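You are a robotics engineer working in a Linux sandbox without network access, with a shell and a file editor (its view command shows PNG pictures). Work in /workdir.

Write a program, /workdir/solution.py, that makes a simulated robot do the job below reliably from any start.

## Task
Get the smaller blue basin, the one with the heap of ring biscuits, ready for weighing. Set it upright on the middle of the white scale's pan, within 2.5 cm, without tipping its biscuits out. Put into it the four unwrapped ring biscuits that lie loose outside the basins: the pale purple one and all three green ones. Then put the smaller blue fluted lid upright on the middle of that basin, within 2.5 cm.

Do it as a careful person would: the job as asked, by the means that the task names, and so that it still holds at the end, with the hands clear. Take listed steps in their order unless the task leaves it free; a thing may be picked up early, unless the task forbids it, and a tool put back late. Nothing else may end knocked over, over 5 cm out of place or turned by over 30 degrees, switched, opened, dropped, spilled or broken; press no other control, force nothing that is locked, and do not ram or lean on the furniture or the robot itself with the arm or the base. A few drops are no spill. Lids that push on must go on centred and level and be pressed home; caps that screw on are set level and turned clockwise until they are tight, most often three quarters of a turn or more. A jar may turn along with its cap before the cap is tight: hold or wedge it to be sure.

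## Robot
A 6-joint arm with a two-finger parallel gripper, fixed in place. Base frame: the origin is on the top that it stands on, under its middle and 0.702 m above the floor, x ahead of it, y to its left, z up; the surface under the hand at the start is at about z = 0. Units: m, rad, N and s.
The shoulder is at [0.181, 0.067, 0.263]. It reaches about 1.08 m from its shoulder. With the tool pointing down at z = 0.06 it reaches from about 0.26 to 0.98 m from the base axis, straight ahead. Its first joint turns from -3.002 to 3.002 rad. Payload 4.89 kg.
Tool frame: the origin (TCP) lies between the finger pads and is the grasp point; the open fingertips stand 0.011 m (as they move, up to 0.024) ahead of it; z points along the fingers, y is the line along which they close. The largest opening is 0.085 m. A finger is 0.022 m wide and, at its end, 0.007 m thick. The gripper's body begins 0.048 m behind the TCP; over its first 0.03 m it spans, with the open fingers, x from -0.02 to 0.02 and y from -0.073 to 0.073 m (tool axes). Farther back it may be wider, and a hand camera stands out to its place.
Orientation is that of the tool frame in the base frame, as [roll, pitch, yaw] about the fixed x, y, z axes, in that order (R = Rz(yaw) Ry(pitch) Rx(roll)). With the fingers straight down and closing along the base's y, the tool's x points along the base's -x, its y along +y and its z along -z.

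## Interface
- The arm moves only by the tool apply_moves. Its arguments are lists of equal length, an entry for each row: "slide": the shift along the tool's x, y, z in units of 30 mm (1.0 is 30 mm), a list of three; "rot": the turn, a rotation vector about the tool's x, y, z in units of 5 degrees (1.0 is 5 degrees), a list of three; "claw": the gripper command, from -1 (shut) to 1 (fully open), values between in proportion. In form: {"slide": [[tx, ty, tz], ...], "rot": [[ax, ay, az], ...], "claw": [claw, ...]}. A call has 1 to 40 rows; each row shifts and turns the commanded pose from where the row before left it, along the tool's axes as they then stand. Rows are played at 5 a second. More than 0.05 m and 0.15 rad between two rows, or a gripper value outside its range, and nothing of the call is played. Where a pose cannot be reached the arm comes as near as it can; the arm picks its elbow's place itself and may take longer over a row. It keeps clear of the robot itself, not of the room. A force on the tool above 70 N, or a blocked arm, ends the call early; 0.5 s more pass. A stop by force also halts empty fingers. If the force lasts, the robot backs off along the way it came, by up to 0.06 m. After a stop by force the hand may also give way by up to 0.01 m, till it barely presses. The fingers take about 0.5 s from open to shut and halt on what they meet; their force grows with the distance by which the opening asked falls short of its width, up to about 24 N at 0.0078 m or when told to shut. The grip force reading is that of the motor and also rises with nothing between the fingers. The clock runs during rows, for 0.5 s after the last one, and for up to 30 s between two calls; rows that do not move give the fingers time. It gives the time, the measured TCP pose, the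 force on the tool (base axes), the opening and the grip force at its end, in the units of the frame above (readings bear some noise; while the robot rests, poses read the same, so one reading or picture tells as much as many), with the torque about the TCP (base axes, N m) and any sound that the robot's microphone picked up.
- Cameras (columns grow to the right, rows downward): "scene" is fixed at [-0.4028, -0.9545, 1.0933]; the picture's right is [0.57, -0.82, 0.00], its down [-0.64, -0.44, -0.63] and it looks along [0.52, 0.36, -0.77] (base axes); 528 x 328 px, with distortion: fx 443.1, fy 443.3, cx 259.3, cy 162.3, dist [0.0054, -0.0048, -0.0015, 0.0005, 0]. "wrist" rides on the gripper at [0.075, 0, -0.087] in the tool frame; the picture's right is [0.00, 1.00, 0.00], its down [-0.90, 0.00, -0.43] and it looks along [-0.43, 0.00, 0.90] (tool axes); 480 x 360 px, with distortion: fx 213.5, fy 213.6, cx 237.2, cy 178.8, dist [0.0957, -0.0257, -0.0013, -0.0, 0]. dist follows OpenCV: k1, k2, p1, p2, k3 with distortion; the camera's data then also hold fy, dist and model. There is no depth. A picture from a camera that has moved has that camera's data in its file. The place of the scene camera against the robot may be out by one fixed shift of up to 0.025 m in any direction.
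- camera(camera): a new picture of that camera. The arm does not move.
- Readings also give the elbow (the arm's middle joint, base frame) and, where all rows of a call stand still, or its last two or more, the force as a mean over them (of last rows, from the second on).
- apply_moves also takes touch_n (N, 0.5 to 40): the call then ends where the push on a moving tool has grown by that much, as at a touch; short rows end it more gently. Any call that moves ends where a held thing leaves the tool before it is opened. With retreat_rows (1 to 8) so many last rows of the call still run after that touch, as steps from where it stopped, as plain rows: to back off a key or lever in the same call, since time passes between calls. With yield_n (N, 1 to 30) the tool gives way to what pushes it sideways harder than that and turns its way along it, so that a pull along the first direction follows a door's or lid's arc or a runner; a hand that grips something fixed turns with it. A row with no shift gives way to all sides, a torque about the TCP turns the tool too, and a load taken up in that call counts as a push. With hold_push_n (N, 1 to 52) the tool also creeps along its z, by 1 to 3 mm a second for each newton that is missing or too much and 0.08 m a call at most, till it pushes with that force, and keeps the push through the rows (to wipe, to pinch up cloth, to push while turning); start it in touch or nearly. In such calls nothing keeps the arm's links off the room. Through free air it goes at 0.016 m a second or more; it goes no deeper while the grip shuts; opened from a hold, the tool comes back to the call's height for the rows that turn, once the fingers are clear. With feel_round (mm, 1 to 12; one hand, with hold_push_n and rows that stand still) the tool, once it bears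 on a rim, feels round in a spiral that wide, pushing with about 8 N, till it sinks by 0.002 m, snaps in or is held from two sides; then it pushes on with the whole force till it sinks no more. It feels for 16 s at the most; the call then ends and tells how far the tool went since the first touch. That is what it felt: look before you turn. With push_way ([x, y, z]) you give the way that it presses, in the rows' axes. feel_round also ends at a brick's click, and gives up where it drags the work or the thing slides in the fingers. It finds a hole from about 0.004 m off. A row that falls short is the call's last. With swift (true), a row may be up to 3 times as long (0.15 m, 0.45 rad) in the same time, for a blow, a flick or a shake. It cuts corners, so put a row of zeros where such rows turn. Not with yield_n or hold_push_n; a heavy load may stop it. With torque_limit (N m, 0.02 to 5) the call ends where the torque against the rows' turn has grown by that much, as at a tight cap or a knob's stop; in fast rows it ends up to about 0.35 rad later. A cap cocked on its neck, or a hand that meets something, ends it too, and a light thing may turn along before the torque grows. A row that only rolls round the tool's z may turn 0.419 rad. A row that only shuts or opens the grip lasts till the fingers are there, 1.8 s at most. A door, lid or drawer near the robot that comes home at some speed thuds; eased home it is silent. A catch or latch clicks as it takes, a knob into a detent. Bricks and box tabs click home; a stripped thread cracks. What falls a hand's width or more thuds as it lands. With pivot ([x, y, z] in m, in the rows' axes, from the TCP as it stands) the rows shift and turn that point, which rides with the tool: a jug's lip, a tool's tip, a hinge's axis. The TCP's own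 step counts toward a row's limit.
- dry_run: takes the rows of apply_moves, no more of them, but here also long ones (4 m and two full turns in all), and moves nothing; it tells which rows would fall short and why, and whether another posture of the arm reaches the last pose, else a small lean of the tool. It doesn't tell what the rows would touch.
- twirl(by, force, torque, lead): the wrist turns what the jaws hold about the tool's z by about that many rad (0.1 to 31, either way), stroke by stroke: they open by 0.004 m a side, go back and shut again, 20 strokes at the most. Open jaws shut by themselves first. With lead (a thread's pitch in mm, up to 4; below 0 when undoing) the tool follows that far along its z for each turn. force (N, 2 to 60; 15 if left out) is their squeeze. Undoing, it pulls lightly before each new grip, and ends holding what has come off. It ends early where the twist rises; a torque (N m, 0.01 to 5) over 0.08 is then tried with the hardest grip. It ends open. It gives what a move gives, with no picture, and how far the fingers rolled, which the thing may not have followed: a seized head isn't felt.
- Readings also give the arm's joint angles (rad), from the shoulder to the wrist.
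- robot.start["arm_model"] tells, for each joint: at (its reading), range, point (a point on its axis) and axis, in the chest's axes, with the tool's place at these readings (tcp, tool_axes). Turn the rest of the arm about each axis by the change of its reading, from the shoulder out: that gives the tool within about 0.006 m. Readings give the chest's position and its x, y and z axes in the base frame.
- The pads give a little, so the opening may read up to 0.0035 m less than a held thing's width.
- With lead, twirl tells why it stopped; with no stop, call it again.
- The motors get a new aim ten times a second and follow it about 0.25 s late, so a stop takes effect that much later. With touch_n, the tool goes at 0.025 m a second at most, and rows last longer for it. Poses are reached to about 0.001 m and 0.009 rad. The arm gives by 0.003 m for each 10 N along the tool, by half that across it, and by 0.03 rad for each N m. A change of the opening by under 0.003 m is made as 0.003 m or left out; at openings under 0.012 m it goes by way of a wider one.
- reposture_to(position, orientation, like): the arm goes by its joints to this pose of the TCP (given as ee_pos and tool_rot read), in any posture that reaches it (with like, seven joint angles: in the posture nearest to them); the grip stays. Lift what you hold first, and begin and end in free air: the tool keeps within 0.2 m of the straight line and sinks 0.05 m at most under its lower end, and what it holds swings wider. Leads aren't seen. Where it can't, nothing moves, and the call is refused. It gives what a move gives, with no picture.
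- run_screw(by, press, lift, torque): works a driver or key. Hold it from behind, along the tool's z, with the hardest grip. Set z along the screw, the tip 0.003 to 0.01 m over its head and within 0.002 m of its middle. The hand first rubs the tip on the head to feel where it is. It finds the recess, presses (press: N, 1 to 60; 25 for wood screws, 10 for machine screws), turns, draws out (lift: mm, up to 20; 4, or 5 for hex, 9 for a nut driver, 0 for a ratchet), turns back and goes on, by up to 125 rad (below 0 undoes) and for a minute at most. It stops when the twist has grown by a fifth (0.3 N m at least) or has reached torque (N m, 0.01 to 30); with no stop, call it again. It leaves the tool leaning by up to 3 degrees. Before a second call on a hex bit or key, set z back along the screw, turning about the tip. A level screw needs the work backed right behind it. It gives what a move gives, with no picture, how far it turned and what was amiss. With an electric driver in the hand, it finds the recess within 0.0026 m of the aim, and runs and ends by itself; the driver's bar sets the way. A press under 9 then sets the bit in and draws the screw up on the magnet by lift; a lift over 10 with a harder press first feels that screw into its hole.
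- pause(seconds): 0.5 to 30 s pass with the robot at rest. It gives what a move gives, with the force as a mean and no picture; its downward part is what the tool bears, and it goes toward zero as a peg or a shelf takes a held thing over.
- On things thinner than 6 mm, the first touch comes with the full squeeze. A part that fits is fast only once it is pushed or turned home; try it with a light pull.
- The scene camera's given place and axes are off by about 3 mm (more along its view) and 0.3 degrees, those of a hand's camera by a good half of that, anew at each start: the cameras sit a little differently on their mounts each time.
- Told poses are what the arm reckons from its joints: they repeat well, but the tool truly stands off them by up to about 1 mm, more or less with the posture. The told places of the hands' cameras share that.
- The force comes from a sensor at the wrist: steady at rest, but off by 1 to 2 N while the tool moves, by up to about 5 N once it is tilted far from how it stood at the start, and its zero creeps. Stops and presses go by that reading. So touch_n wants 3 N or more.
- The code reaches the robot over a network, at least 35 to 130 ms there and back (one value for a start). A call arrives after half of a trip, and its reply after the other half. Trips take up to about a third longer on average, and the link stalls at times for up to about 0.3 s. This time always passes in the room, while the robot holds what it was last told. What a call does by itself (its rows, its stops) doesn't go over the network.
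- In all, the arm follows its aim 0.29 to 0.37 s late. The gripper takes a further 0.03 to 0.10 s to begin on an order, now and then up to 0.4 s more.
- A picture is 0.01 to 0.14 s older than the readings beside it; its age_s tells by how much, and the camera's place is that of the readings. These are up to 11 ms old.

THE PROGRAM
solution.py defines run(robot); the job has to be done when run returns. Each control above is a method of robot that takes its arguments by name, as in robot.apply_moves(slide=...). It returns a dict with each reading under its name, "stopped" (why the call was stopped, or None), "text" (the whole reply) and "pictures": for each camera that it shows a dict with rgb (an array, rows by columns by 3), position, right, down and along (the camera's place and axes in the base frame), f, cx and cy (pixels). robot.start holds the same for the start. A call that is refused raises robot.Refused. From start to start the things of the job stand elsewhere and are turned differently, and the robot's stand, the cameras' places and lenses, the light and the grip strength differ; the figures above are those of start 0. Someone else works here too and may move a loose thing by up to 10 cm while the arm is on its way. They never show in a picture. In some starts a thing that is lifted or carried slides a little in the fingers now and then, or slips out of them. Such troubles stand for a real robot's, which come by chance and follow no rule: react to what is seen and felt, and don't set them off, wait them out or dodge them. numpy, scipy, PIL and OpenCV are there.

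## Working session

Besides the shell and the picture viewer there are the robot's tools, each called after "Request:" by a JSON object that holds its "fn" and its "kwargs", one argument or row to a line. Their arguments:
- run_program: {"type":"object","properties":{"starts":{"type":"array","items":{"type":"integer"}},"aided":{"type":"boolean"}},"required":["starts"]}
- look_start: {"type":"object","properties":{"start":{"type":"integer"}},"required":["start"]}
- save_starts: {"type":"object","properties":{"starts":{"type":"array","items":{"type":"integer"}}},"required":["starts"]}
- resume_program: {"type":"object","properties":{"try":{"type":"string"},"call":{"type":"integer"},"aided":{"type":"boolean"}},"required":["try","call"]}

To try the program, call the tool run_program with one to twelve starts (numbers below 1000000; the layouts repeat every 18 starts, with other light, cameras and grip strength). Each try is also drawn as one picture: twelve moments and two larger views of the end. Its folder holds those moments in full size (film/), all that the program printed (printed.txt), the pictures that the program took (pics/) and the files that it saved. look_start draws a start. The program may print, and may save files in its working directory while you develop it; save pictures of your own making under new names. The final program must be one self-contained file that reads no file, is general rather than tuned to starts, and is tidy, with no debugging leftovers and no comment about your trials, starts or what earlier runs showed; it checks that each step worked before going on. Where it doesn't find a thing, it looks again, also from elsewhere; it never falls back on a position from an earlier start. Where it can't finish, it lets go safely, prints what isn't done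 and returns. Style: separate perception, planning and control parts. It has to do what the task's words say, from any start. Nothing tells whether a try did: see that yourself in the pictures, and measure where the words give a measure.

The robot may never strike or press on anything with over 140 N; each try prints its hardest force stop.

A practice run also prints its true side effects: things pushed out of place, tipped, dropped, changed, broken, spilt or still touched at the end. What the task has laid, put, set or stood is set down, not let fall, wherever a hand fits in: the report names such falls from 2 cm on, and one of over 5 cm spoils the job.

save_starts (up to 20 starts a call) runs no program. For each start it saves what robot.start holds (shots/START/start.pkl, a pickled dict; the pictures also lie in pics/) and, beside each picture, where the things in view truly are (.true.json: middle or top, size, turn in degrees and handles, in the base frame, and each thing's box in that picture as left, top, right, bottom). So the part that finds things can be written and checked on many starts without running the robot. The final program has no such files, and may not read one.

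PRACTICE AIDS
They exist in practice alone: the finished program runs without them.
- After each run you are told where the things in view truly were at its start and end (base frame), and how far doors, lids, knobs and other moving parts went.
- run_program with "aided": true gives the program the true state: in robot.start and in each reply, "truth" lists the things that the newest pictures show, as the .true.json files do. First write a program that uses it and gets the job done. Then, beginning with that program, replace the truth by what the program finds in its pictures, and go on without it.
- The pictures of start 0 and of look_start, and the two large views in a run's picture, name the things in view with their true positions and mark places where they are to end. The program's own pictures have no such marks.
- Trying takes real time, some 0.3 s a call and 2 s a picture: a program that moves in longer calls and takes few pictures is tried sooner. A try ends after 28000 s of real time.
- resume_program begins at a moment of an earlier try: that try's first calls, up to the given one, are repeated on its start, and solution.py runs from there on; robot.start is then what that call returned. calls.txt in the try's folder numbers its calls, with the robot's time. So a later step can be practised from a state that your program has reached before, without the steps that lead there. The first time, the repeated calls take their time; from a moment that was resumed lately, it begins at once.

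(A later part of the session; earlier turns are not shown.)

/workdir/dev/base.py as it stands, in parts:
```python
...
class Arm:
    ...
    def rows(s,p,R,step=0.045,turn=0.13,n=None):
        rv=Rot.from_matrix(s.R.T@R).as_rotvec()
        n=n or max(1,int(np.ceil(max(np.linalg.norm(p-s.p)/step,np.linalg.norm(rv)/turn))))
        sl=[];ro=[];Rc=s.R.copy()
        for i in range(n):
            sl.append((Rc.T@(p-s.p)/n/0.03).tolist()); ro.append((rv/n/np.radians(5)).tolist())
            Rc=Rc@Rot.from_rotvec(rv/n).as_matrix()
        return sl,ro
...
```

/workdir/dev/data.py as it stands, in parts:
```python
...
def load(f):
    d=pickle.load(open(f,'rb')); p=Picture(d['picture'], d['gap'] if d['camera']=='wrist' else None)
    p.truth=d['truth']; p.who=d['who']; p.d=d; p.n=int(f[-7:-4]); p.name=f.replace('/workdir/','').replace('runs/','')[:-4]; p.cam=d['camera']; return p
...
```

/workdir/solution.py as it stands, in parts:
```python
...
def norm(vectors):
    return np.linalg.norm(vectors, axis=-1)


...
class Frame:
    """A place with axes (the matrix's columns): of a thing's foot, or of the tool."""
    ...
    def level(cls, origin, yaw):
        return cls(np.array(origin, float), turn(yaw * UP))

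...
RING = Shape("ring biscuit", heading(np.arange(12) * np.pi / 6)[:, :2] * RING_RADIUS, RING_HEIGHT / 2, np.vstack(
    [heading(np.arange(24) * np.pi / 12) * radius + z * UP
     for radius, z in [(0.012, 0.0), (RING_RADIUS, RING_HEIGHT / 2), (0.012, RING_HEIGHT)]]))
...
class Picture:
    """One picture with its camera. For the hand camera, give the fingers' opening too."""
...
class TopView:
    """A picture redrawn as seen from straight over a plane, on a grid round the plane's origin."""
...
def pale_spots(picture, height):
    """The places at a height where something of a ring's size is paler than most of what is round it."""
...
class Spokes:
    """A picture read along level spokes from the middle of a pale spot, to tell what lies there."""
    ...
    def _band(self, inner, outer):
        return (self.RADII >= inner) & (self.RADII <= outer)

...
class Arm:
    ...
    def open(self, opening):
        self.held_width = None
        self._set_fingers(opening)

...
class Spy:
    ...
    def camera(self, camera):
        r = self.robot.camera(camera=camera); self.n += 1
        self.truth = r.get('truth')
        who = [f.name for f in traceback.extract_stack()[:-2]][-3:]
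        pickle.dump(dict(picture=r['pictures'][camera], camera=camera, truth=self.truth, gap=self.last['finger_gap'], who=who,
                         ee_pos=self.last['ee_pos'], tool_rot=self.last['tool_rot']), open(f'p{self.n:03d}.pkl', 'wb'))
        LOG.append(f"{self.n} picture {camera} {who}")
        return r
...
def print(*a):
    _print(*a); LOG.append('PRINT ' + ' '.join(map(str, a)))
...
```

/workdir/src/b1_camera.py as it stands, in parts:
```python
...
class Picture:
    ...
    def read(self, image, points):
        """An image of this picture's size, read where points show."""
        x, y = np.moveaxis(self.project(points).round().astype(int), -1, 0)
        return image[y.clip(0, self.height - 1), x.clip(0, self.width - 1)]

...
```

```bash
cd /workdir && cat src/b3_table.py && cat dev/radii.py && cat dev/trace.py
```

```text
class Table:
    """What is known of the table: its relief, the frames of the job's things and the rings."""

    def __init__(self):
        self.relief = Relief()
        self.heap = Heap()
        self.places = {}
        self.checked = set()        # the things seen from near by, and not touched since
        self.rings = []
        self.passed_over = []       # where rings lie that a close look showed to be wrapped
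        self.laid_in = Counter()    # the rings set down in the basin, by colour
        self.fallen_near = Counter()    # and those that fell so near it that they may be in it
        self.bumps = []             # points on what the arm may have met unseen

    def rest_of(self, picture, border):
        """A picture but for the known things."""
        return picture.without([frame.place(shape.shell) for shape, frame in self.places.items()], border)

    def absorb(self, picture, points, noise):
        """Add stereo points to the relief, but none of the known things, whose gloss misleads."""
        clear = self.rest_of(picture, 6).shows(points)
        self.relief.absorb(points[clear], noise[clear])
        self._wipe_known_things()

    def note(self, shape, frame):
        self.places[shape] = frame
        self.checked.discard(shape)
        self._wipe_known_things()

    def note_rings(self, found, pictures):
        """Record the rings found; those that should have shown in the pictures and didn't grow doubtful."""
        kept = [old for old in self.rings if all(old.distance(new.frame.origin) > 0.035 for new in found)]
        for ring in kept:
            ring.doubt += 0.25 * all(picture.shows(ring.frame.origin) for picture in pictures)
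        self.rings = kept + found
        self._wipe_known_things()

    def note_ring_let_go(self, colour, frame, fell):
        beyond_mouth = self.beyond_mouth(frame.origin)
        if beyond_mouth > 0:
            self.rings.append(Ring(frame, colour, doubt=0.0))
        if fell:
            self.fallen_near[colour] += int(beyond_mouth < 0.1)
        else:
            self.laid_in[colour] += int(beyond_mouth < 0)

    def likely_rings(self, colours, most_doubt=2.0):
        """The recorded rings of these colours that may be unwrapped, the likeliest first."""
        rings = [ring for ring in self.rings if ring.colour in colours and ring.doubt < most_doubt
                 and all(ring.distance(place) > 0.03 for place in self.passed_over)]
        return sorted(rings, key=lambda ring: ring.doubt)

    def solids(self, *without):
        """Points on the recorded things, but for those given."""
        shells = [frame.place(shape.shell) for shape, frame in self.places.items() if shape not in without]
        shells += [ring.frame.place(RING.shell) for ring in self.rings if ring.bare and ring not in without]
        if BASIN in self.places and self.heap not in without:
            shells.append(self.places[BASIN].place(self.heap.relief.surface_points()))
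        return shells + self.bumps

    def ground_under(self, point):
        """The height at which a thing that falls from a point is likely to come to rest."""
        scale = self.places.get(SCALE)
        return scale.origin[2] if is_near(scale, Frame.level(point, 0.0), SCALE.halves[0]) else TABLE_Z

    def beyond_mouth(self, point):
        """How far a point lies outside the basin's mouth; below zero within it."""
        return outside_box(self.places[BASIN].local(point), BASIN_MOUTH) if BASIN in self.places else np.inf

    def _wipe_known_things(self):
        for shape, frame in self.places.items():
            self.relief.wipe(shape.edge(frame), 0.01, below=np.inf)
        for ring in self.rings:
            if ring.bare:
                self.relief.wipe(RING.edge(ring.frame), 0.01, below=ring.frame.origin[2] + 0.05)
import sys,re,glob,pickle,numpy as np,importlib.util
spec=importlib.util.spec_from_file_location('s','/workdir/dev/final_v2.py'); s=importlib.util.module_from_spec(spec); sys.modules['s']=s; spec.loader.exec_module(s)
rows={34:[],37:[]}
for d in sorted(sum([glob.glob('/workdir/runs/'+p+'_*') for p in sys.argv[1:]],[])):
    try: L=open(d+'/log.txt').read().split('\n')
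    except FileNotFoundError: continue
    for k,l in enumerate(L):
        if 'glance_at_ring' in l:
            try: P=pickle.load(open(f'{d}/p{int(l.split()[0]):03d}.pkl','rb'))
            except FileNotFoundError: continue
            R=[t for t in P['truth'] or [] if t['name']=='ring biscuit']; seen=[np.array(x.split(),float) for x in re.findall(r'[gp] \[([^\]]*)\]',L[k+1])]
            if not R or not seen: continue
            t=min(R,key=lambda t:np.linalg.norm(np.subtract(t['centre'],P['ee_pos'])[:2])); c=min(seen,key=lambda x:np.linalg.norm((x-t['centre'])[:2]))
            sp=s.Spokes(s.Picture(P['picture'],P['gap']),c+0.0075*s.UP); r,g,b=sp.tint
            rows.setdefault(round(t['size'][0]*1000),[]).append((sp.radius*1000,g-(r+b)/2))
for k,v in rows.items(): print(k,len(v),'radius',np.percentile(np.array(v)[:,0],[0,5,50,95,100]).round(2),'greenness',np.percentile(np.array(v)[:,1],[0,5,50,95,100]).round(3))


# ---- development wrapper (not part of the final program) ----
import pickle, time, traceback
NAMES = {"basin": "small serving basin", "lid": "small fluted lid", "scale": "scale pan"}
def true_frame(shape, truth):
    for t in truth or []:
        if t['name'] == NAMES[shape.name]:
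            if 'top' in t:
                return Frame.level(t['top'], np.radians(t['yaw']))
            return Frame.level([*t['centre'][:2], t['foot_top_z'][0]], np.radians(t['yaw']))
LOG = []
class Spy:
    def __init__(self, robot):
        self.robot = robot; self.start = robot.start; self.Refused = robot.Refused; self.n = 0; self.last = robot.start
    def apply_moves(self, **k):
        r = self.last = self.robot.apply_moves(**k); self.n += 1
        who = [f.name for f in traceback.extract_stack()[:-1] if f.name not in ('_play', '_set_fingers', '_grip', 'run', 'carry_out', '<module>')][-3:]
        LOG.append(f"{self.n} t={r['time']:.1f} {'>'.join(who)} rows={len(k['slide'])} p={np.round(r['ee_pos'],4).tolist()} rpy={np.round(np.degrees(r['tool_rot'])).tolist()} F={r['force']} T={r['wrist_torque']} gap={r['finger_gap']} sq={r['finger_force']} {r['stopped'] or ''} {r.get('sound','')}")
        return r
    def dry_run(self, **k):
        r = self.robot.dry_run(**k); self.n += 1
        if 'every row is in reach' not in r['text']: LOG.append(f"{self.n} DRY {r['text'][:300]}")
        return r
    def camera(self, camera):
        r = self.robot.camera(camera=camera); self.n += 1
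        self.truth = r.get('truth')
        who = [f.name for f in traceback.extract_stack()[:-2]][-3:]
        pickle.dump(dict(picture=r['pictures'][camera], camera=camera, truth=self.truth, gap=self.last['finger_gap'], who=who,
                         ee_pos=self.last['ee_pos'], tool_rot=self.last['tool_rot']), open(f'p{self.n:03d}.pkl', 'wb'))
        LOG.append(f"{self.n} picture {camera} {who}")
        return r
_picture = Arm.picture
def picture(self, camera="wrist"):
    p = _picture(self, camera); p.truth = self.robot.truth; return p
Arm.picture = picture
def _logged(method):
    def wrapper(self, pictures, *a, **k):
        t0 = time.process_time(); f = method(self, pictures, *a, **k); t = true_frame(self.shape, getattr(pictures[-1], 'truth', None))
        text = f"   {method.__name__} {self.shape.name} ({time.process_time()-t0:.1f}s): " + (f"{np.round(f.origin,4)} yaw {np.degrees(f.yaw):.1f} tilt {np.degrees(f.tilt):.1f} match {self._match(pictures, f, 0):.2f}" if f else "None")
        if f and t: text += f" err {np.round(1000*(f.origin-t.origin),1)} dyaw {np.degrees(wrapped(f.yaw-t.yaw,np.pi)):.1f}"
        elif t: text += f" (true {t.origin})"
        LOG.append(text); return f
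    return wrapper
Finder.confirm = _logged(Finder.confirm); Finder.search = _logged(Finder.search)
_find_rings = find_rings
def find_rings(pictures, *a, **k):
    t0 = time.process_time(); found = _find_rings(pictures, *a, **k)
    LOG.append(f"   rings ({time.process_time()-t0:.1f}s): " + ', '.join(f"{r.colour[0]} {np.round(r.frame.origin,3)} {r.doubt:.2f}" for r in found)); return found
_print = print
def print(*a):
    _print(*a); LOG.append('PRINT ' + ' '.join(map(str, a)))
_run = run
def run(robot):
    spy = Spy(robot)
    try:
        _run(spy)
    finally:
        open('log.txt', 'w').write('\n'.join(LOG) + '\n')
        _print('calls', spy.n, 'time', spy.last['time'], 'cpu', round(time.process_time(), 1))
```

```bash
cd /workdir && sed -n '150,400p' runs/051_start134/log.txt | grep -n -E "picture|rings|PRINT" | cut -c1-260 | tail -90
```

```text
2:129 picture wrist ['_check_ring', '_take_pair', 'picture']
4:131 picture wrist ['_check_ring', '_take_pair', 'picture']
5:   rings (0.7s): g [ 0.55  -0.517  0.003] -0.00, g [ 0.645 -0.772  0.003] 1.25
8:135 picture wrist ['take_ring', 'glance_at_ring', 'picture']
9:   rings (0.3s): g [ 0.549 -0.517  0.003] -0.03
21:148 picture wrist ['lay_ring_in_basin', 'glance', 'picture']
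28:155 picture wrist ['_check', '_take_pair', 'picture']
30:157 picture wrist ['_check', '_take_pair', 'picture']
34:160 picture wrist ['_overview', '_take_pair', 'picture']
36:162 picture wrist ['_overview', '_take_pair', 'picture']
39:   rings (1.1s): p [-0.228 -1.213  0.013] 1.84, p [-0.131 -1.282  0.003] 1.65, p [-0.103 -1.101  0.04 ] 2.28, p [-0.043 -1.09   0.033] 2.15, p [-0.053 -1.268  0.003] 2.41, p [-0.008 -1.105  0.021] 1.86, p [ 0.004 -1.038  0.042] 2.23, p [ 0.037 -1.128  0.014
40:163 picture scene ['_wider_looks', '_look_at_scene', 'picture']
43:   rings (1.2s): g [ 0.635 -0.772  0.003] 1.39, g [ 0.758 -0.844  0.003] 1.89
45:166 picture wrist ['_overview', '_take_pair', 'picture']
47:168 picture wrist ['_overview', '_take_pair', 'picture']
50:   rings (1.4s): p [ 0.027 -1.138  0.003] 2.53, g [ 0.642 -0.77   0.004] 1.47
52:171 picture wrist ['_overview', '_take_pair', 'picture']
54:173 picture wrist ['_overview', '_take_pair', 'picture']
55:   rings (1.4s): p [-0.005 -0.93   0.017] 2.94, p [ 0.569 -0.866  0.003] 2.91
57:176 picture wrist ['_check_ring', '_take_pair', 'picture']
59:178 picture wrist ['_check_ring', '_take_pair', 'picture']
60:   rings (0.7s): g [ 0.643 -0.771  0.002] 1.19
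62:181 picture wrist ['_overview', '_take_pair', 'picture']
64:183 picture wrist ['_overview', '_take_pair', 'picture']
65:   rings (1.3s): g [ 0.257 -0.247 -0.001] 2.11
66:184 picture scene ['_wider_looks', '_look_at_scene', 'picture']
69:   rings (1.4s): g [ 0.636 -0.771  0.003] 1.44, g [ 0.758 -0.844  0.003] 1.89
71:187 picture wrist ['_overview', '_take_pair', 'picture']
73:189 picture wrist ['_overview', '_take_pair', 'picture']
74:   rings (1.4s): p [-0.447 -1.112  0.003] 2.62, p [-0.381 -1.118  0.019] 2.58, p [-0.383 -1.12   0.014] 2.65, p [-0.33  -1.199  0.023] 2.21, p [-0.112 -1.13   0.003] 2.22, p [-0.045 -1.087  0.031] 2.06, p [-0.011 -1.105  0.014] 1.80, p [-0.002 -0.927  0.017
76:192 picture wrist ['_overview', '_take_pair', 'picture']
78:194 picture wrist ['_overview', '_take_pair', 'picture']
79:   rings (1.5s): g [-0.49  -1.074  0.022] 3.02, p [-0.496 -0.998  0.003] 2.74, p [-0.494 -0.997  0.003] 2.71, p [-0.432 -1.096  0.022] 2.62, p [-0.385 -1.12   0.016] 2.48, p [-0.38  -1.115  0.021] 2.58, p [-0.321 -1.18   0.038] 2.19, p [-0.128 -1.283  0.003
80:195 picture scene ['_wider_looks', '_look_at_scene', 'picture']
83:   rings (1.2s): g [ 0.635 -0.772  0.003] 1.40, g [ 0.759 -0.844  0.003] 1.91
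85:198 picture wrist ['_check_ring', '_take_pair', 'picture']
87:200 picture wrist ['_check_ring', '_take_pair', 'picture']
88:   rings (0.6s): g [ 0.643 -0.77   0.005] 1.26
90:PRINT Stopped, as no loose green ring biscuit was found. Not done: put the loose biscuits into the basin; put the lid on the basin.
```

```bash
cd /workdir && cat src/e_job.py
```

```text
class Pilot:
    """Takes the hand to the best of a step's options, clear of what is known of the table."""
    TRAVEL_MARGIN = 0.025
    CARRY_MARGIN = 0.018
    CARRY_STEPS = {RING: 0.035, LID: 0.025, BASIN: 0.013}

    def __init__(self, arm, planner, table):
        self.arm = arm
        self.planner = planner
        self.table = table

    def reach(self, options, margin, without=(), load=None):
        """Go to the first frame of the best option that is wholly in reach; return its frames.

        The things in `without` are left out of account for the options themselves. On the
        way there they count, unless the hand has a load.
        """
        balls, relief = hand_balls(self.arm.gap), self.table.relief.padded()
        at_work = Obstacles(relief, self.table.solids(*without))
        if load:
            balls, on_the_way, room = np.vstack([balls, load.balls()]), at_work, self.CARRY_MARGIN
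        else:
            on_the_way, room = Obstacles(relief, self.table.solids()), self.TRAVEL_MARGIN
        ranked = self.planner.rank(self.arm.frame, options, balls, at_work, margin)[:12]
        for frames in ranked:
            paths = self.planner.routes(self.arm.frame, frames[0], balls, on_the_way, room, bool(load))
            for path in paths[:24 // len(ranked)]:
                if self.arm.can_follow(np.vstack([path, self.arm.line(*frames)[1:]])):
                    if load:
                        self.arm.carry(path, self.CARRY_STEPS[load.shape])
                    else:
                        self.arm.follow(path)
                    return frames
        raise NoWay("there is no clear way for the arm")

    def note_bump(self):
        """Take something to stand right under those links that are not over bare table."""
        links = self.planner.kinematics.solve(self.arm.line())[2][0]
        self.table.bumps.append(links[self.table.relief.crowding(links[:, :2]) > 0.5] - LINK_RADIUS * UP)


# ======================================================================================
# The job
# ======================================================================================

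class Scout:
    """Moves the hand camera about to find things, and keeps the table's record up to date."""
    HIGH = 0.5          # the camera's height for an overview, which clears all on the table
    CLOSE = 0.27

    def __init__(self, arm, planner, pilot, table):
        self.arm = arm
        self.planner = planner
        self.pilot = pilot
        self.table = table
        self.base = planner.kinematics.base * (1, 1, 0)
        self.overviewed = []
        self.surveyed = False

    def survey(self, wanted):
        """Map the surroundings of everything that the job needs before the hand goes low."""
        self._look_at_scene()
        raised = self.arm.line(self.arm.frame.shifted(UP * (self.HIGH - 0.1 - self.arm.frame.origin[2])))
        if raised[1, 2] > raised[0, 2] and self.arm.can_follow(raised):
            self.arm.follow(raised)
        self.find(SCALE, self.HIGH)
        rings = [ring for colour, count in wanted.items() for ring in self.table.likely_rings([colour])[:count]]
        places = [ring.frame.origin for ring in rings] + [frame.origin for frame in self.table.places.values()]
        while places:
            places.sort(key=lambda place: -norm(place - self.arm.frame.origin))
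            self._map_around(places.pop())
        self.surveyed = True

    def find(self, shape, height=CLOSE):
        """The frame of a thing, from a look of its own or after a search, unless that is known."""
        if shape in self.table.checked:
            return self.table.places[shape]
        for _ in self._wider_looks(self.table.places.get(shape)):
            if shape in self.table.places and self._check(shape, height):
                return self.table.places[shape]
        raise Unfinished(f"the {shape.name} was not found")

    def find_ring(self, colours):
        """A loose, unwrapped ring of one of the colours from a close look, after a search if need be; or None."""
        first_guess = next((ring.frame for ring in self.table.likely_rings(colours, most_doubt=1.2)), None)
        for looks in self._wider_looks(first_guess):
            while guesses := self.table.likely_rings(colours, most_doubt=min(1.2 + 0.1 * looks, 2.0)):
                if ring := self._check_ring(guesses[0]):
                    return ring
        return None

    def glance(self, shape, guess, load=None):
        """A thing's frame from where the hand is, past its load if it has one, or None."""
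        picture = self.arm.picture().without([load.shell(self.arm.frame)] if load else [], 5)
        return FINDERS[shape].confirm([picture], guess)

    def glance_at_ring(self, ring):
        """The ring as seen from where the hand is, or None."""
        found = find_rings([self.arm.picture()], ring.frame.origin[2])
        return next((other for other in found if other.distance(ring.frame.origin) < 0.012), None)

    def _check(self, shape, height):
        """Look at the recorded place of a thing; correct the record, or strike the thing off."""
        if height < self.HIGH:
            self._map_around(self.table.places[shape].origin)
        guess = self.table.places[shape]
        pictures = self._take_pair(guess.origin, height)
        del self.table.places[shape]
        if not pictures:
            return False
        if frame := FINDERS[shape].search(pictures, guess):
            self.table.note(shape, frame)
            self.table.checked.add(shape)
        points, noise = self._map(pictures, guess.origin, height)
        if frame and shape is BASIN:
            self.table.heap = Heap.seen(frame, pictures[0], points, noise)
        return frame is not None

    def _check_ring(self, guess):
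        """Look at the recorded place of a ring; return the unwrapped ring that is there, or None."""
        place = guess.frame.origin
        self._map_around(place)
        near = []
        if pictures := self._take_pair(place, self.CLOSE):
            self._map(pictures, place, self.CLOSE)
            near = [ring for ring in self._note_rings(pictures) if ring.distance(place) < 0.05]
        self.table.rings = [ring for ring in self.table.rings if ring is not guess]
        self.table.passed_over += [ring.frame.origin for ring in near if not ring.bare]
        near = [ring for ring in near if ring.bare and ring.colour == guess.colour]
        return min(near, key=lambda ring: ring.distance(place), default=None)

    def _wider_looks(self, last_seen):
        """Yield the count of looks taken: at once, and after each of a series of ever wider ones round a frame."""
        middle = (last_seen or self.table.places.get(BASIN) or self.arm.frame).origin * (1, 1, 0)
        places = [middle, *middle + 0.3 * heading(np.arange(6) * np.pi / 3)]
        yield 0
        for looks, place in enumerate(places, 1):
            if 0.25 < norm(place - self.base) < 1.1 and self._overview(place):
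                if looks in (1, 4):
                    self._look_at_scene()
                yield looks
        self._look_at_scene()
        yield len(places) + 1

    def _look_at_scene(self):
        self._note_all([self.arm.picture("scene")])

    def _map_around(self, place):
        """Take an overview of a place, and of furniture near the arm's way to it, unless that is done."""
        if all(norm((place - done)[:2]) > 0.18 for done in self.overviewed):
            self._overview(place * (1, 1, 0))
        for _ in range(4):
            frontier = self.table.relief.furniture_frontier()
            for done, radius in [(self.base, 0.25)] + [(done, 0.1) for done in self.overviewed]:
                frontier = frontier[norm((frontier - done)[:, :2]) > radius]
            distances = distance_from_stretch(frontier, self.base, place)
            if not np.any(distances < 0.22) or not self._overview(frontier[distances.argmin()]):
                break

    def _overview(self, target):
        """Map a place from high up; return whether the camera could get there."""
        if pictures := self._take_pair(target, self.HIGH):
            self._map(pictures, target, self.HIGH)
        return bool(pictures)

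    def _take_pair(self, target, height):
        """Two pictures of a place, taken side by side; none if the camera cannot get there."""
        options = self.planner.view_options(target, height, baseline=0.02 + 0.08 * height)
        try:
            _, beside = self.pilot.reach(options, margin=0.04)
        except NoWay:
            return []
        first = self.arm.picture()
        self.arm.go(beside)
        return [first, self.arm.picture()]

    def _map(self, pictures, target, height):
        """Add a pair to the relief, and an overview's things to the record; return its points."""
        if height >= self.HIGH:
            self.overviewed.append(target)
            self._note_all(pictures)
        points, noise = stereo_points(*pictures)
        self.table.absorb(pictures[0], points, noise)
        return points, noise

    def _note_all(self, pictures):
        for shape in (SCALE, BASIN, LID):
            guess = self.table.places.get(shape)
            in_view = guess is None or pictures[0].shows(shape.edge(guess)).mean() > 0.8
            if in_view and shape not in self.table.checked and (frame := FINDERS[shape].search(pictures, guess)):
                self.table.note(shape, frame)
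        self._note_rings(pictures)

    def _note_rings(self, pictures):
        pictures = [self.table.rest_of(picture, 2) for picture in pictures]
        found = [ring for ring in find_rings(pictures) if self.table.beyond_mouth(ring.frame.origin) > 0]
        self.table.note_rings(found, pictures)
        return found


class Handler:
    """Takes things up and sets them down again, by sight and by touch."""
    LIFT = 0.028                # of a load over what it is taken from or set on
    BASIN_OPENING = 0.042
    LID_OPENING = LID_KNOB_WIDTH + 0.02
    RING_OPENING = 2 * RING_RADIUS + 0.02
    LID_TWISTS = np.radians([0, 2.5, -2.5, 5, -5, 7.5, -7.5, 10, -10, 0])      # its round knob may turn in the fingers

    def __init__(self, arm, planner, pilot, scout, table):
        self.arm = arm
        self.planner = planner
        self.pilot = pilot
        self.scout = scout
        self.table = table
        self.load = None
        self.ring_grips = []            # all that were tried; one has failed if a ring still lies there
        self.scale_missed_at = None     # if a full look finds it there again, the basin had merely hidden it

    def set_basin_on_scale(self):
        basin, scale = self.table.places[BASIN], self.table.places[SCALE]
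        self.arm.open(self.BASIN_OPENING)
        _, grip, berth = self.pilot.reach(self.planner.basin_options(basin, scale), 0.006, without=[BASIN])
        self._take(BASIN, grip, BASIN_PINCH_WIDTH)
        self.arm.carry(self.arm.line(self.arm.frame.shifted(self.LIFT * UP)), step=0.012)
        self._carry_to(berth.shifted(self.LIFT * UP))
        seen = self.scout.glance(SCALE, scale, self.load)
        if not (is_near(seen, scale, 0.018) or is_near(self.scale_missed_at, scale, 0.008)):
            self.scale_missed_at = scale
            self.table.checked.discard(SCALE)
            self._carry_to(self.load.taken_at.shifted((PAN_Z + self.LIFT) * UP))
            raise Setback("the scale is not where it was")
        self._set_down(berth)
        self._leave(self.BASIN_OPENING)

    def take_ring(self, ring):
        self.arm.open(self.RING_OPENING)
        failed_grips = [grip for grip in self.ring_grips if is_near(grip, ring.frame, 0.03)]
        grip = self.pilot.reach(self.planner.ring_options(ring.frame, failed_grips), 0.012, without=[ring])[-1]
        seen = self.scout.glance_at_ring(ring)
        if seen is None:
            raise Setback("the ring biscuit is not where it was")
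        grip = grip.shifted(seen.frame.origin - ring.frame.origin)
        self.ring_grips.append(grip)
        self.arm.go(grip.backed_off(0.018))
        if self.arm.feel_toward(grip.backed_off(-0.014)) > 0.02:
            raise Setback("the fingers met something over the table")
        swing = fingertip_reach(seen.width) - fingertip_reach(self.RING_OPENING)
        self.arm.go(self.arm.frame.backed_off(swing + 0.0005))      # no more: a finger may stand on a cloth's edge
        self.arm.grip_gently(seen.width)
        self.table.rings.remove(ring)
        self.load = Load(RING, grip.inverse() @ seen.frame, self.arm.frame, ring.colour)

    def lay_ring_in_basin(self):
        basin = self.table.places[BASIN]
        self.table.checked.discard(BASIN)
        self.arm.go(self.arm.frame.shifted(self.LIFT * UP), step=0.015)
        options = self.planner.drop_options(basin, self.table.heap.relief, self.load.in_hand)
        over, rest = self.pilot.reach(options, 0.006, [self.table.heap], self.load)
        if not is_near(self.scout.glance(BASIN, basin, self.load), basin, 0.012):
            raise Setback("the basin is not where it was")
        self.arm.go(rest.shifted(0.02 * UP), step=0.02)
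        self.arm.feel_toward(rest.shifted(-0.02 * UP), step=0.0012)
        self._release(self.arm.gap + 0.008)
        self.arm.go(over)

    def put_lid_on_basin(self):
        lid, basin = self.table.places[LID], self.table.places[BASIN]
        self.arm.open(self.LID_OPENING)
        _, grip, seat = self.pilot.reach(self.planner.lid_options(lid, basin), 0.006, without=[LID])
        self._take(LID, grip, LID_KNOB_WIDTH)
        self.table.checked.discard(BASIN)
        start, way_out, berth = self.arm.frame, self.planner.way_out(lid, basin), seat @ self.load.in_hand
        rise = max(seat.origin[2] - start.origin[2], 0.02) + self.LIFT
        self.arm.go(start.shifted(0.045 * UP), start.shifted(0.06 * UP + way_out), start.shifted(rise * UP + way_out),
                    step=0.015)
        if held := self.scout.glance(LID, self.arm.frame @ self.load.in_hand):
            self.load.in_hand = self.arm.frame.inverse() @ held
        seat = berth @ self.load.in_hand.inverse()
        self._carry_to(seat.shifted(self.LIFT * UP))
        seen = self.scout.glance(BASIN, basin, self.load)
        if seen is None:
            raise Setback("the basin is not where it was")
        self._set_down(seen @ basin.inverse() @ seat, self.LID_TWISTS)
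        self.arm.feel_for_seat()
        self._leave(self.LID_OPENING)

    def let_go(self):
        """Set what is held down on bare table, let go and draw back."""
        for move in (self._carry_to_bare_table, self._lower, self._draw_back):
            try:
                move()
            except Setback as setback:
                print(f"While letting go, {setback}.")

    def _take(self, shape, grip, width):
        """From the hover frame, look once more and grip the thing."""
        planned_for = self.table.places[shape]
        seen = self.scout.glance(shape, planned_for)
        self.table.note(shape, seen or planned_for)
        if not is_near(seen, planned_for, 0.015):
            raise Setback(f"the {shape.name} is not where it was")
        grip = seen @ planned_for.inverse() @ grip
        self.arm.go(grip.backed_off(0.03))
        if self.arm.feel_toward(grip, step=0.004) > 0.007:
            raise Setback(f"the fingers met something on their way to the {shape.name}")
        self.arm.grip_firmly(width)
        self.load = Load(shape, grip.inverse() @ seen, self.arm.frame)

    def _load_itself(self):
        """What the record holds of the load, which is no obstacle to it."""
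        return [self.load.shape, self.table.heap] if self.load.shape is BASIN else [self.load.shape]

    def _carry_to(self, frame):
        self.pilot.reach([(0, [frame])], 0.01, self._load_itself(), self.load)

    def _set_down(self, frame, twists=(0.0,)):
        """Lower the load onto a frame till it is borne.

        As long as it is borne too high, it is lifted and tried with the next of the twists.
        """
        for twist in twists:
            twisted = frame @ Frame.level(np.zeros(3), twist)
            self.arm.go(twisted.shifted(0.02 * UP), step=0.012)
            height = self.arm.feel_toward(twisted.shifted(-0.02 * UP)) - 0.02
            if height < -0.018:
                raise Setback(f"nothing bore the {self.load.shape.name}")
            if height < 0.004:
                break

    def _leave(self, opening):
        self._release(opening)
        self.arm.go(self.arm.frame.backed_off(0.06))

    def _release(self, opening):
        """Open the fingers, and record where the load is to be looked for."""
        load, self.load = self.load, None
        if load:
            frame, fell = (self.arm.frame @ load.in_hand).levelled(), self.arm.held_width is None
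            if fell:
                frame = frame.shifted((self.table.ground_under(frame.origin) - frame.origin[2]) * UP)
            if load.shape is RING:
                self.table.note_ring_let_go(load.colour, frame, fell)
            else:
                self.table.note(load.shape, frame)
        self.arm.open(opening)

    def _carry_to_bare_table(self):
        if self.arm.held_width:
            self.arm.go(self.arm.frame.shifted(0.04 * UP), step=0.015)
            sagging = self.arm.frame.inverse() @ (self.arm.frame @ self.load.in_hand).shifted(-0.04 * UP)
            self.pilot.reach(self.planner.resting_options(self.arm.frame, self.load.taken_at), 0.01,
                             self._load_itself(), Load(self.load.shape, sagging, self.load.taken_at))

    def _lower(self):
        if self.arm.held_width:
            self.arm.feel_toward(self.arm.frame.shifted(-self.arm.frame.origin[2] * UP), step=0.004)

    def _draw_back(self):
        self._release(min(max(self.arm.gap + 0.012, self.BASIN_OPENING), WIDEST_OPENING))
        if self.arm.frame.origin[2] < 0.2:
            self.arm.go(self.arm.frame.backed_off(0.05))


class Job:
    """Works at the first step that a look shows to be undone, till there is none."""
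    RINGS = Counter(purple=1, green=3)
    MOST_ROUNDS = 25
    MOST_BUMPS = 3

    def __init__(self, robot):
        kinematics = Kinematics(robot.start)
        arm, planner = Arm(robot, kinematics), Planner(kinematics)
        self.table = Table()
        self.pilot = Pilot(arm, planner, self.table)
        self.scout = Scout(arm, planner, self.pilot, self.table)
        self.handler = Handler(arm, planner, self.pilot, self.scout, self.table)
        self.steps = [("look the table over", lambda: self.scout.surveyed, lambda: self.scout.survey(self.RINGS)),
                      ("set the basin on the scale", self._basin_is_on_scale, self.handler.set_basin_on_scale),
                      ("put the loose biscuits into the basin", lambda: not self._missing_rings(), self._add_ring),
                      ("put the lid on the basin", self._lid_is_on, self.handler.put_lid_on_basin)]
        self.steps_done = 0

    def carry_out(self):
        try:
            for _ in range(self.MOST_ROUNDS):
                if self._work_a_round():
                    print("The job is done.")
                    return
            reason = "too many attempts failed"
        except Unfinished as unfinished:
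            reason = unfinished
        self.handler.let_go()
        print(f"Stopped, as {reason}. Not done: {'; '.join(step[0] for step in self.steps[self.steps_done:])}.")

    def _work_a_round(self):
        """Do the first step that is undone, and get over a setback; return whether there was none to do."""
        try:
            for self.steps_done, (_, is_done, do) in enumerate(self.steps):
                if not is_done():
                    do()
                    return False
            return True
        except Setback as setback:
            print(f"Looking again, as {setback}.")
            if isinstance(setback, NoWay):
                self.table.checked -= {BASIN, LID}
            if isinstance(setback, Bump):
                self.pilot.note_bump()
            if len(self.table.bumps) >= self.MOST_BUMPS:
                raise Unfinished("the arm keeps meeting things") from setback
            self.handler.let_go()
            self.table.relief.distrust()
            return False

    def _basin_is_on_scale(self):
        """The basin is set down anew unless it is well within what the task allows, or filled and within that."""
        scale = self.scout.find(SCALE)
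        return stands_on(self.scout.find(BASIN), scale, 0.012 if self._missing_rings() else 0.021)

    def _missing_rings(self):
        return self.RINGS - self.table.laid_in

    def _add_ring(self):
        missing = self._missing_rings()
        if ring := self.scout.find_ring(missing):
            self.handler.take_ring(ring)
            self.handler.lay_ring_in_basin()
        elif lost := missing - self.table.fallen_near:
            raise Unfinished(f"no loose {' or '.join(lost)} ring biscuit was found")
        else:
            print("What slipped by the basin lies nowhere outside it, so it is taken to have fallen in.")
            self.table.laid_in += missing

    def _lid_is_on(self):
        lid, rim = self.scout.find(LID), self.table.places[BASIN].shifted(BASIN_RIM_Z * UP)
        return stands_on(lid, rim, 0.012) and abs(wrapped(lid.yaw - rim.yaw, np.pi)) < np.radians(10)


def stands_on(thing, support, within):
    """Whether a thing stands upright on the middle of a support."""
    return (is_near(thing, support, within) and abs(thing.origin[2] - support.origin[2]) < 0.015
            and thing.tilt < np.radians(6))


def run(robot):
    Job(robot).carry_out()
```

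```bash
cd /workdir && cat > dev/crops.py <<'EOF'
import sys,pickle,numpy as np,importlib.util,cv2
spec=importlib.util.spec_from_file_location('s','/workdir/solution.py'); s=importlib.util.module_from_spec(spec); sys.modules['s']=s; spec.loader.exec_module(s)
out=sys.argv[1]; d=sys.argv[2]; place=np.array([float(sys.argv[3]),float(sys.argv[4]),0.008])
tiles=[]
for n in sys.argv[5:]:
    P=pickle.load(open(f'{d}/p{int(n):03d}.pkl','rb'))
    pic=s.Picture(P['picture'],P['gap'])
    v=s.TopView(pic,s.Frame.level(place,0.0),0.07,0.0004)
    sp=s.Spokes(pic,place)
    skirt = sp.pale[sp.whole][:, sp._band(0.022, 0.027)]
    table = np.percentile(sp.pale[sp.seen & sp._band(0.026, 0.045)], 15)
    glints = np.percentile(skirt.max(axis=1), 60) - np.median(sp.body)
    haze = np.median(skirt.mean(axis=1)) - table
    print(n,'doubt',round(sp.doubt,2),'glints',round(glints,2),'haze',round(haze,2),'hole',round(sp.hole,2))
    tiles.append(np.clip(v.rgb,0,255).astype(np.uint8))
cv2.imwrite(out,np.hstack(tiles)[...,::-1])
EOF
python3 dev/crops.py view/a.png runs/051_start134 0.644 -0.771 129 176 178 198
```

```text
129 doubt 1.28 glints -0.69 haze 0.41 hole 1.17
176 doubt 1.22 glints -0.7 haze 0.45 hole 1.44
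178 doubt 1.18 glints -0.72 haze 0.46 hole 1.44
198 doubt 1.26 glints -0.65 haze 0.53 hole 1.82
```

View /workdir/view/a.png

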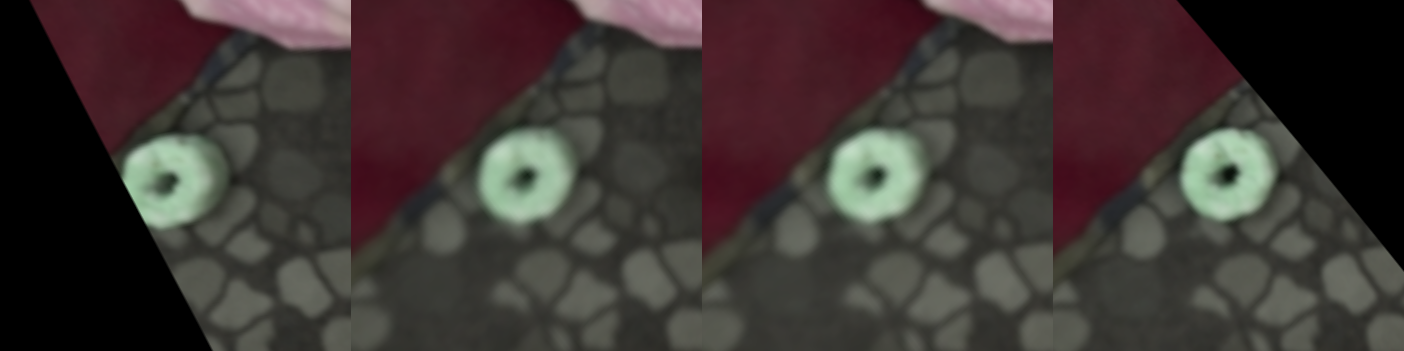

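```bash
cd /workdir && python3 - <<'EOF'
import pickle,glob,collections
P=pickle.load(open('runs/051_start134/p176.pkl','rb'))
for t in P['truth']: print(t)
c=collections.Counter(); n=0; nt=0
for d in sorted(glob.glob('runs/*')):
    f=glob.glob(d+'/p*.pkl'); n+=len(f)
    if f:
        P=pickle.load(open(f[0],'rb'))
        if P['truth']: nt+=len(f); c[d]=len(f)
print(n,nt,len(c)); print(list(c.items()))
EOF
ls dev; ls shots | wc -l; nproc; cat dev/data.py | head -60
```

```text
{'name': 'small serving basin', 'centre': [0.193, -0.838, 0.077], 'size': [0.163, 0.244, 0.068], 'yaw': -164.0, 'tilt': 0, 'foot_top_z': [0.043, 0.111]}
{'name': 'scale pan', 'top': [0.195, -0.836, 0.043], 'size': [0.128, 0.128], 'yaw': 16.0}
{'name': 'ring biscuit', 'centre': [0.17, -0.825, 0.068], 'size': [0.034, 0.034, 0.014], 'yaw': 23.0, 'tilt': 0, 'foot_top_z': [0.061, 0.075]}
{'name': 'ring biscuit', 'centre': [0.644, -0.77, 0.008], 'size': [0.037, 0.037, 0.015], 'yaw': -60.0, 'tilt': 0, 'foot_top_z': [0.0, 0.015]}
{'name': 'ring biscuit', 'centre': [0.167, -0.808, 0.053], 'size': [0.037, 0.037, 0.015], 'yaw': 134.0, 'tilt': 0, 'foot_top_z': [0.046, 0.061]}
{'name': 'ring biscuit', 'centre': [0.239, -0.865, 0.064], 'size': [0.037, 0.037, 0.015], 'yaw': -128.0, 'tilt': 48, 'foot_top_z': [0.044, 0.083]}
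{'name': 'small fluted lid', 'centre': [0.371, -0.766, 0.028], 'size': [0.128, 0.188, 0.043], 'yaw': 132.0, 'tilt': 0, 'foot_top_z': [0.006, 0.049], 'handles': [[0.371, -0.766, 0.042]]}
{'name': 'full carrier bag', 'centre': [0.55, -0.688, 0.029], 'size': [0.128, 0.2, 0.047], 'yaw': 123.0, 'tilt': 0, 'foot_top_z': [0.006, 0.053]}
{'name': 'four-ring packet', 'centre': [0.442, -0.657, 0.012], 'size': [0.067, 0.072, 0.014], 'yaw': 128.0, 'tilt': 3, 'foot_top_z': [0.003, 0.021]}
{'name': 'lid', 'centre': [0.813, -0.7, 0.059], 'size': [0.17, 0.098, 0.017], 'yaw': -135.0, 'tilt': 0, 'foot_top_z': [0.051, 0.068]}
{'name': 'sample packet', 'centre': [0.768, -0.845, 0.009], 'size': [0.058, 0.06, 0.017], 'yaw': 155.0, 'tilt': 0, 'foot_top_z': [0.0, 0.017]}
{'name': 'food box', 'centre': [0.813, -0.7, 0.03], 'size': [0.162, 0.09, 0.061], 'yaw': -135.0, 'tilt': 0, 'foot_top_z': [0.0, 0.061]}
{'name': 'lid', 'centre': [0.912, -0.827, 0.167], 'size': [0.1, 0.1, 0.025], 'yaw': 135.0, 'tilt': 0, 'foot_top_z': [0.154, 0.18]}
{'name': 'sample packet', 'centre': [0.831, -0.908, 0.009], 'size': [0.058, 0.061, 0.017], 'yaw': 135.0, 'tilt': 0, 'foot_top_z': [0.0, 0.017]}
{'name': 'glass storage jar', 'centre': [0.912, -0.827, 0.082], 'size': [0.1, 0.1, 0.164], 'yaw': 135.0, 'tilt': 0, 'foot_top_z': [0.0, 0.164]}
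{'name': 'scale tare key', 'centre': [0.27, -0.909, 0.033], 'handles': [[0.27, -0.909, 0.035]], 'moves': 'slides', 'axis': [0.0, 0.0, -1.0], 'now': -0.0, 'shut_open': [0.0, 0.002]}
3859 3859 69
[('runs/008_start0', 47), ('runs/008_start12', 58), ('runs/008_start17', 69), ('runs/012_start1', 96), ('runs/012_start12', 56), ('runs/012_start17', 55), ('runs/012_start7', 84), ('runs/013_start1', 48), ('runs/013_start15', 52), ('runs/013_start7', 56), ('runs/013_start8', 53), ('runs/014_start0', 10), ('runs/014_start3', 10), ('runs/014_start7', 11), ('runs/015_start15', 48), ('runs/015_start20', 50), ('runs/015_start21', 52), ('runs/015_start22', 52), ('runs/015_start23', 54), ('runs/015_start24', 50), ('runs/015_start27', 52), ('runs/015_start28', 50), ('runs/015_start29', 48), ('runs/015_start31', 48), ('runs/015_start32', 50), ('runs/015_start34', 48), ('runs/016_start30', 62), ('runs/016_start36', 62), ('runs/016_start43', 68), ('runs/016_start44', 68), ('runs/016_start47', 61), ('runs/016_start53', 80), ('runs/018_start15', 20), ('runs/018_start28', 68), ('runs/018_start38', 72), ('runs/018_start39', 60), ('runs/018_start40', 66), ('runs/018_start41', 64), ('runs/018_start43', 70), ('runs/018_start53', 14), ('runs/021_start15', 107), ('runs/021_start42', 59), ('runs/021_start45', 56), ('runs/021_start46', 69), ('runs/021_start48', 75), ('runs/021_start53', 57), ('runs/022_start33', 52), ('runs/022_start35', 54), ('runs/022_start51', 50), ('runs/022_start57', 57), ('runs/022_start64', 54), ('runs/022_start71', 54), ('runs/023_start15', 56), ('runs/023_start46', 60), ('runs/023_start53', 82), ('runs/023_start55', 65), ('runs/023_start58', 70), ('runs/042_start72', 52), ('runs/042_start74', 54), ('runs/042_start76', 52), ('runs/042_start78', 52), ('runs/042_start81', 50), ('runs/042_start85',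 50), ('runs/051_start116', 66), ('runs/051_start118', 54), ('runs/051_start120', 52), ('runs/051_start125', 52), ('runs/051_start134', 56), ('runs/051_start180170', 50)]
aided_v1.py
b2_truth.py
base.py
basins.py
cam.py
crops.py
data.py
depth.py
dry_fit.py
edit.py
exp_break.py
exp_dry.py
exp_grip.py
exp_stuck.py
faults.py
final_v1.py
final_v2.py
fit_scale.py
grips.py
kintest.py
masktest.py
mock.py
montage.py
moved.py
radii.py
replay.py
replay_lid.py
report.py
roommap.py
sheet.py
stereo.py
test_heap.py
test_lid_hand.py
test_locate.py
test_rings.py
test_scale.py
trace.py
18
2
import sys, glob, pickle, json, numpy as np, cv2
sys.path.insert(0,'/workdir')
from solution import *
def load(f):
    d=pickle.load(open(f,'rb')); p=Picture(d['picture'], d['gap'] if d['camera']=='wrist' else None)
    p.truth=d['truth']; p.who=d['who']; p.d=d; p.n=int(f[-7:-4]); p.name=f.replace('/workdir/','').replace('runs/','')[:-4]; p.cam=d['camera']; return p
def shots(ks=range(18),cams=('scene','wrist')):
    for k in ks:
        s=pickle.load(open(f'/workdir/shots/{k}/start.pkl','rb'))
        for c in cams:
            p=Picture(s['pictures'][c], s['finger_gap'] if c=='wrist' else None)
            p.truth=json.load(open(f'/workdir/shots/{k}/pics/000_{c}.true.json'))['things']; p.name=f'shot{k}{c[0]}'; p.cam=c; p.who=['shot',c,'']
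            yield p
def groups(pattern):
    for d in sorted(glob.glob('/workdir/runs/'+pattern)):
        ps=[load(f) for f in sorted(glob.glob(d+'/p*.pkl'))]; i=0
        while i<len(ps):
            n=2 if ps[i].who[1] in('_scan','_take_pair') and i+1<len(ps) and ps[i+1].n==ps[i].n+2 else 1
            if ps[i].truth is not None: yield ps[i:i+n]
            i+=n
def montage(ims, cols):
    h=max(i.shape[0] for i in ims); w=max(i.shape[1] for i in ims)
    M=np.zeros(((len(ims)+cols-1)//cols*h,cols*w,3),np.uint8)
    for k,i in enumerate(ims): M[k//cols*h:k//cols*h+i.shape[0],k%cols*w:k%cols*w+i.shape[1]]=i
    return M
def crop(p,c,half=0.045,n=96):
    u=np.linspace(-half,half,n); P=np.stack(np.broadcast_arrays(c[0]+u[:,None],c[1]+u[None],c[2]),-1)
    return cv2.remap(p.rgb,p.project(P).astype(np.float32),None,cv2.INTER_CUBIC)[:,:,::-1].copy()
```

```bash
cd /workdir && cat > dev/ringset.py <<'EOF'
import sys,glob,pickle,numpy as np
sys.path.insert(0,'/workdir/dev'); sys.path.insert(0,'/workdir')
import importlib.util
spec=importlib.util.spec_from_file_location('s','/workdir/solution.py'); s=importlib.util.module_from_spec(spec); sys.modules['s']=s; spec.loader.exec_module(s)
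part=int(sys.argv[1]); rows=[]
for d in sorted(glob.glob('/workdir/runs/*'))[part::2]:
    for f in sorted(glob.glob(d+'/p*.pkl')):
        P=pickle.load(open(f,'rb'))
        if not P['truth']: continue
        if P['who'][0] in ('_take','set_basin_on_scale','lay_ring_in_basin','put_lid_on_basin'): continue
        pic=s.Picture(P['picture'],P['gap'] if P['camera']=='wrist' else None)
        T=P['truth']
        basins=[t for t in T if 'basin' in t['name'] and 'centre' in t]
        for spot in s.pale_spots(pic,s.TABLE_Z+s.RING.edge_z):
            sp=s.Spokes(pic,spot)
            if not sp.is_ring: continue
            # label: nearest truth thing along the sight line
            best=None
            for t in T:
                if 'centre' not in t or 'size' not in t: continue
                c=np.array(t['centre']); at=sp.middle+sp.sight*(c[2]-sp.middle[2]); dd=np.linalg.norm((at-c)[:2])
                if best is None or dd<best[0]: best=(dd,t['name'],c)
            if best is None: continue
            inb=any(np.linalg.norm((np.array(b['centre'])-best[2])[:2])<0.1 and 'small' in b['name'] for b in basins) and best[1]=='ring biscuit'
            rows.append(dict(file=f,cam=P['camera'],who=P['who'][0],name=best[1],off=best[0],true=best[2],inb=inb,middle=sp.middle,dist=np.linalg.norm(sp.middle-pic.camera.origin),
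                             rgb=sp.rgb.astype(np.float16),seen=sp.seen,whole=sp.whole,doubt=sp.doubt,colour=sp.colour,radius=sp.radius,sight=sp.sight))
pickle.dump(rows,open(f'/tmp/ringset{part}.pkl','wb')); print(len(rows))
EOF
(OMP_NUM_THREADS=1 timeout 570 python3 dev/ringset.py 0 & OMP_NUM_THREADS=1 timeout 570 python3 dev/ringset.py 1; wait) 2>&1 | tail
```

```text
(no output)
```

```bash
cd /workdir && sed -i "s/        if P\['who'\]\[0\] in ('_take'/        if os.path.exists(f[:-7]+'%03d.pkl'%(int(f[-7:-4])-2)) and P['who'][1]=='_take_pair': continue\n        if P['who'][0] in ('_take'/; s/import sys,glob/import os,sys,glob/" dev/ringset.py && (OMP_NUM_THREADS=1 python3 dev/ringset.py 0 & OMP_NUM_THREADS=1 python3 dev/ringset.py 1; wait) 2>&1 | tail
```

```text
Still running in the background as job /tmp/bash_jobs.1000/a0a1997c7dd6 (pid 9971).
```

```bash
cd /workdir && cat > dev/ringfeat.py <<'EOF'
import pickle,numpy as np,collections
rows=pickle.load(open('/tmp/ringset0.pkl','rb'))+pickle.load(open('/tmp/ringset1.pkl','rb'))
R=np.arange(0,0.0451,0.0005)
def band(a,b): return (R>=a)&(R<=b)
for r in rows:
    r['rgb']=r['rgb'].astype(np.float32)
    r['bare']=r['name']=='ring biscuit' and r['off']<0.015 and not r['inb']
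rows=[r for r in rows if not r['inb']]
EOF
python3 - <<'EOF'
exec(open('/workdir/dev/ringfeat.py').read())
print(len(rows))
c=collections.Counter((r['cam'],r['name'],'near' if r['dist']<0.36 else 'far') for r in rows)
for k in sorted(c):
    d=[r['doubt'] for r in rows if (r['cam'],r['name'],'near' if r['dist']<0.36 else 'far')==k]
    print(k,c[k],np.percentile(d,[0,1,5,50,95,99,100]).round(2))
EOF
```

```text
6350
('scene', 'digital scale', 'far') 3 [1.78 1.79 1.84 2.39 2.56 2.58 2.58]
('scene', 'four-ring packet', 'far') 16 [1.75 1.78 1.9  2.39 2.64 2.68 2.69]
('scene', 'full carrier bag', 'far') 6 [1.73 1.74 1.78 2.32 2.72 2.73 2.73]
('scene', 'large fluted lid', 'far') 29 [1.92 1.94 2.03 2.48 3.17 3.55 3.63]
('scene', 'leather wallet', 'far') 38 [1.91 1.91 1.95 2.35 2.66 2.74 2.74]
('scene', 'lid', 'far') 3 [1.87 1.89 1.95 2.67 2.73 2.74 2.74]
('scene', 'ring biscuit', 'far') 589 [-1.03 -0.49 -0.13  0.93  2.61  2.86  3.2 ]
('scene', 'ring biscuit packet', 'far') 17 [2.04 2.05 2.09 2.3  2.8  2.99 3.04]
('scene', 'rubber scrap', 'far') 89 [1.74 1.92 2.03 2.34 2.72 3.05 3.36]
('scene', 'sample packet', 'far') 8 [1.91 1.94 2.03 2.31 2.71 2.83 2.86]
('scene', 'small fluted lid', 'far') 234 [1.46 1.7  1.85 2.18 2.71 3.12 3.56]
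('scene', 'small serving basin', 'far') 123 [0.57 0.61 0.81 1.78 2.79 2.87 2.94]
('wrist', 'digital scale', 'far') 447 [1.3  1.41 1.53 2.04 2.69 3.23 3.53]
('wrist', 'four-ring packet', 'far') 34 [1.3  1.34 1.53 2.06 2.57 3.25 3.44]
('wrist', 'four-ring packet', 'near') 1 [2.47 2.47 2.47 2.47 2.47 2.47 2.47]
('wrist', 'full carrier bag', 'far') 37 [1.25 1.26 1.5  2.61 3.29 3.31 3.32]
('wrist', 'full carrier bag', 'near') 13 [1.12 1.15 1.28 1.96 2.65 2.67 2.67]
('wrist', 'large fluted lid', 'far') 910 [1.12 1.43 1.57 2.06 2.73 3.09 3.71]
('wrist', 'leather wallet', 'far') 60 [1.57 1.58 1.67 2.06 2.68 2.97 3.29]
('wrist', 'leather wallet', 'near') 19 [2.15 2.15 2.16 2.36 3.06 3.15 3.18]
('wrist', 'lid', 'far') 13 [1.47 1.48 1.55 1.84 2.26 2.66 2.76]
('wrist', 'ring biscuit', 'far') 1280 [-2.19 -1.55 -0.9   0.53  2.47  3.06  3.3 ]
('wrist', 'ring biscuit', 'near') 1015 [-2.27 -1.77 -1.36  0.17  2.44  2.68  3.36]
('wrist', 'ring biscuit packet', 'far') 280 [1.34 1.49 1.61 2.03 2.57 2.94 3.09]
('wrist', 'ring biscuit packet', 'near') 53 [1.14 1.27 1.48 1.87 2.09 2.44 2.45]
('wrist', 'rubber scrap', 'far') 18 [1.86 1.88 1.96 2.28 2.98 3.   3.01]
('wrist', 'sample packet', 'far') 23 [1.5  1.52 1.6  1.87 2.33 2.51 2.56]
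('wrist', 'sample packet', 'near') 19 [1.43 1.43 1.47 1.95 2.25 2.31 2.32]
('wrist', 'small fluted lid', 'far') 136 [1.39 1.48 1.62 2.2  3.06 3.27 3.33]
('wrist', 'small fluted lid', 'near') 14 [1.32 1.37 1.58 2.3  3.33 3.35 3.35]
('wrist', 'small serving basin', 'far') 763 [0.37 0.85 1.18 1.99 3.15 3.46 3.65]
('wrist', 'small serving basin', 'near') 60 [0.92 1.06 2.42 2.93 3.43 3.65 3.83]
```

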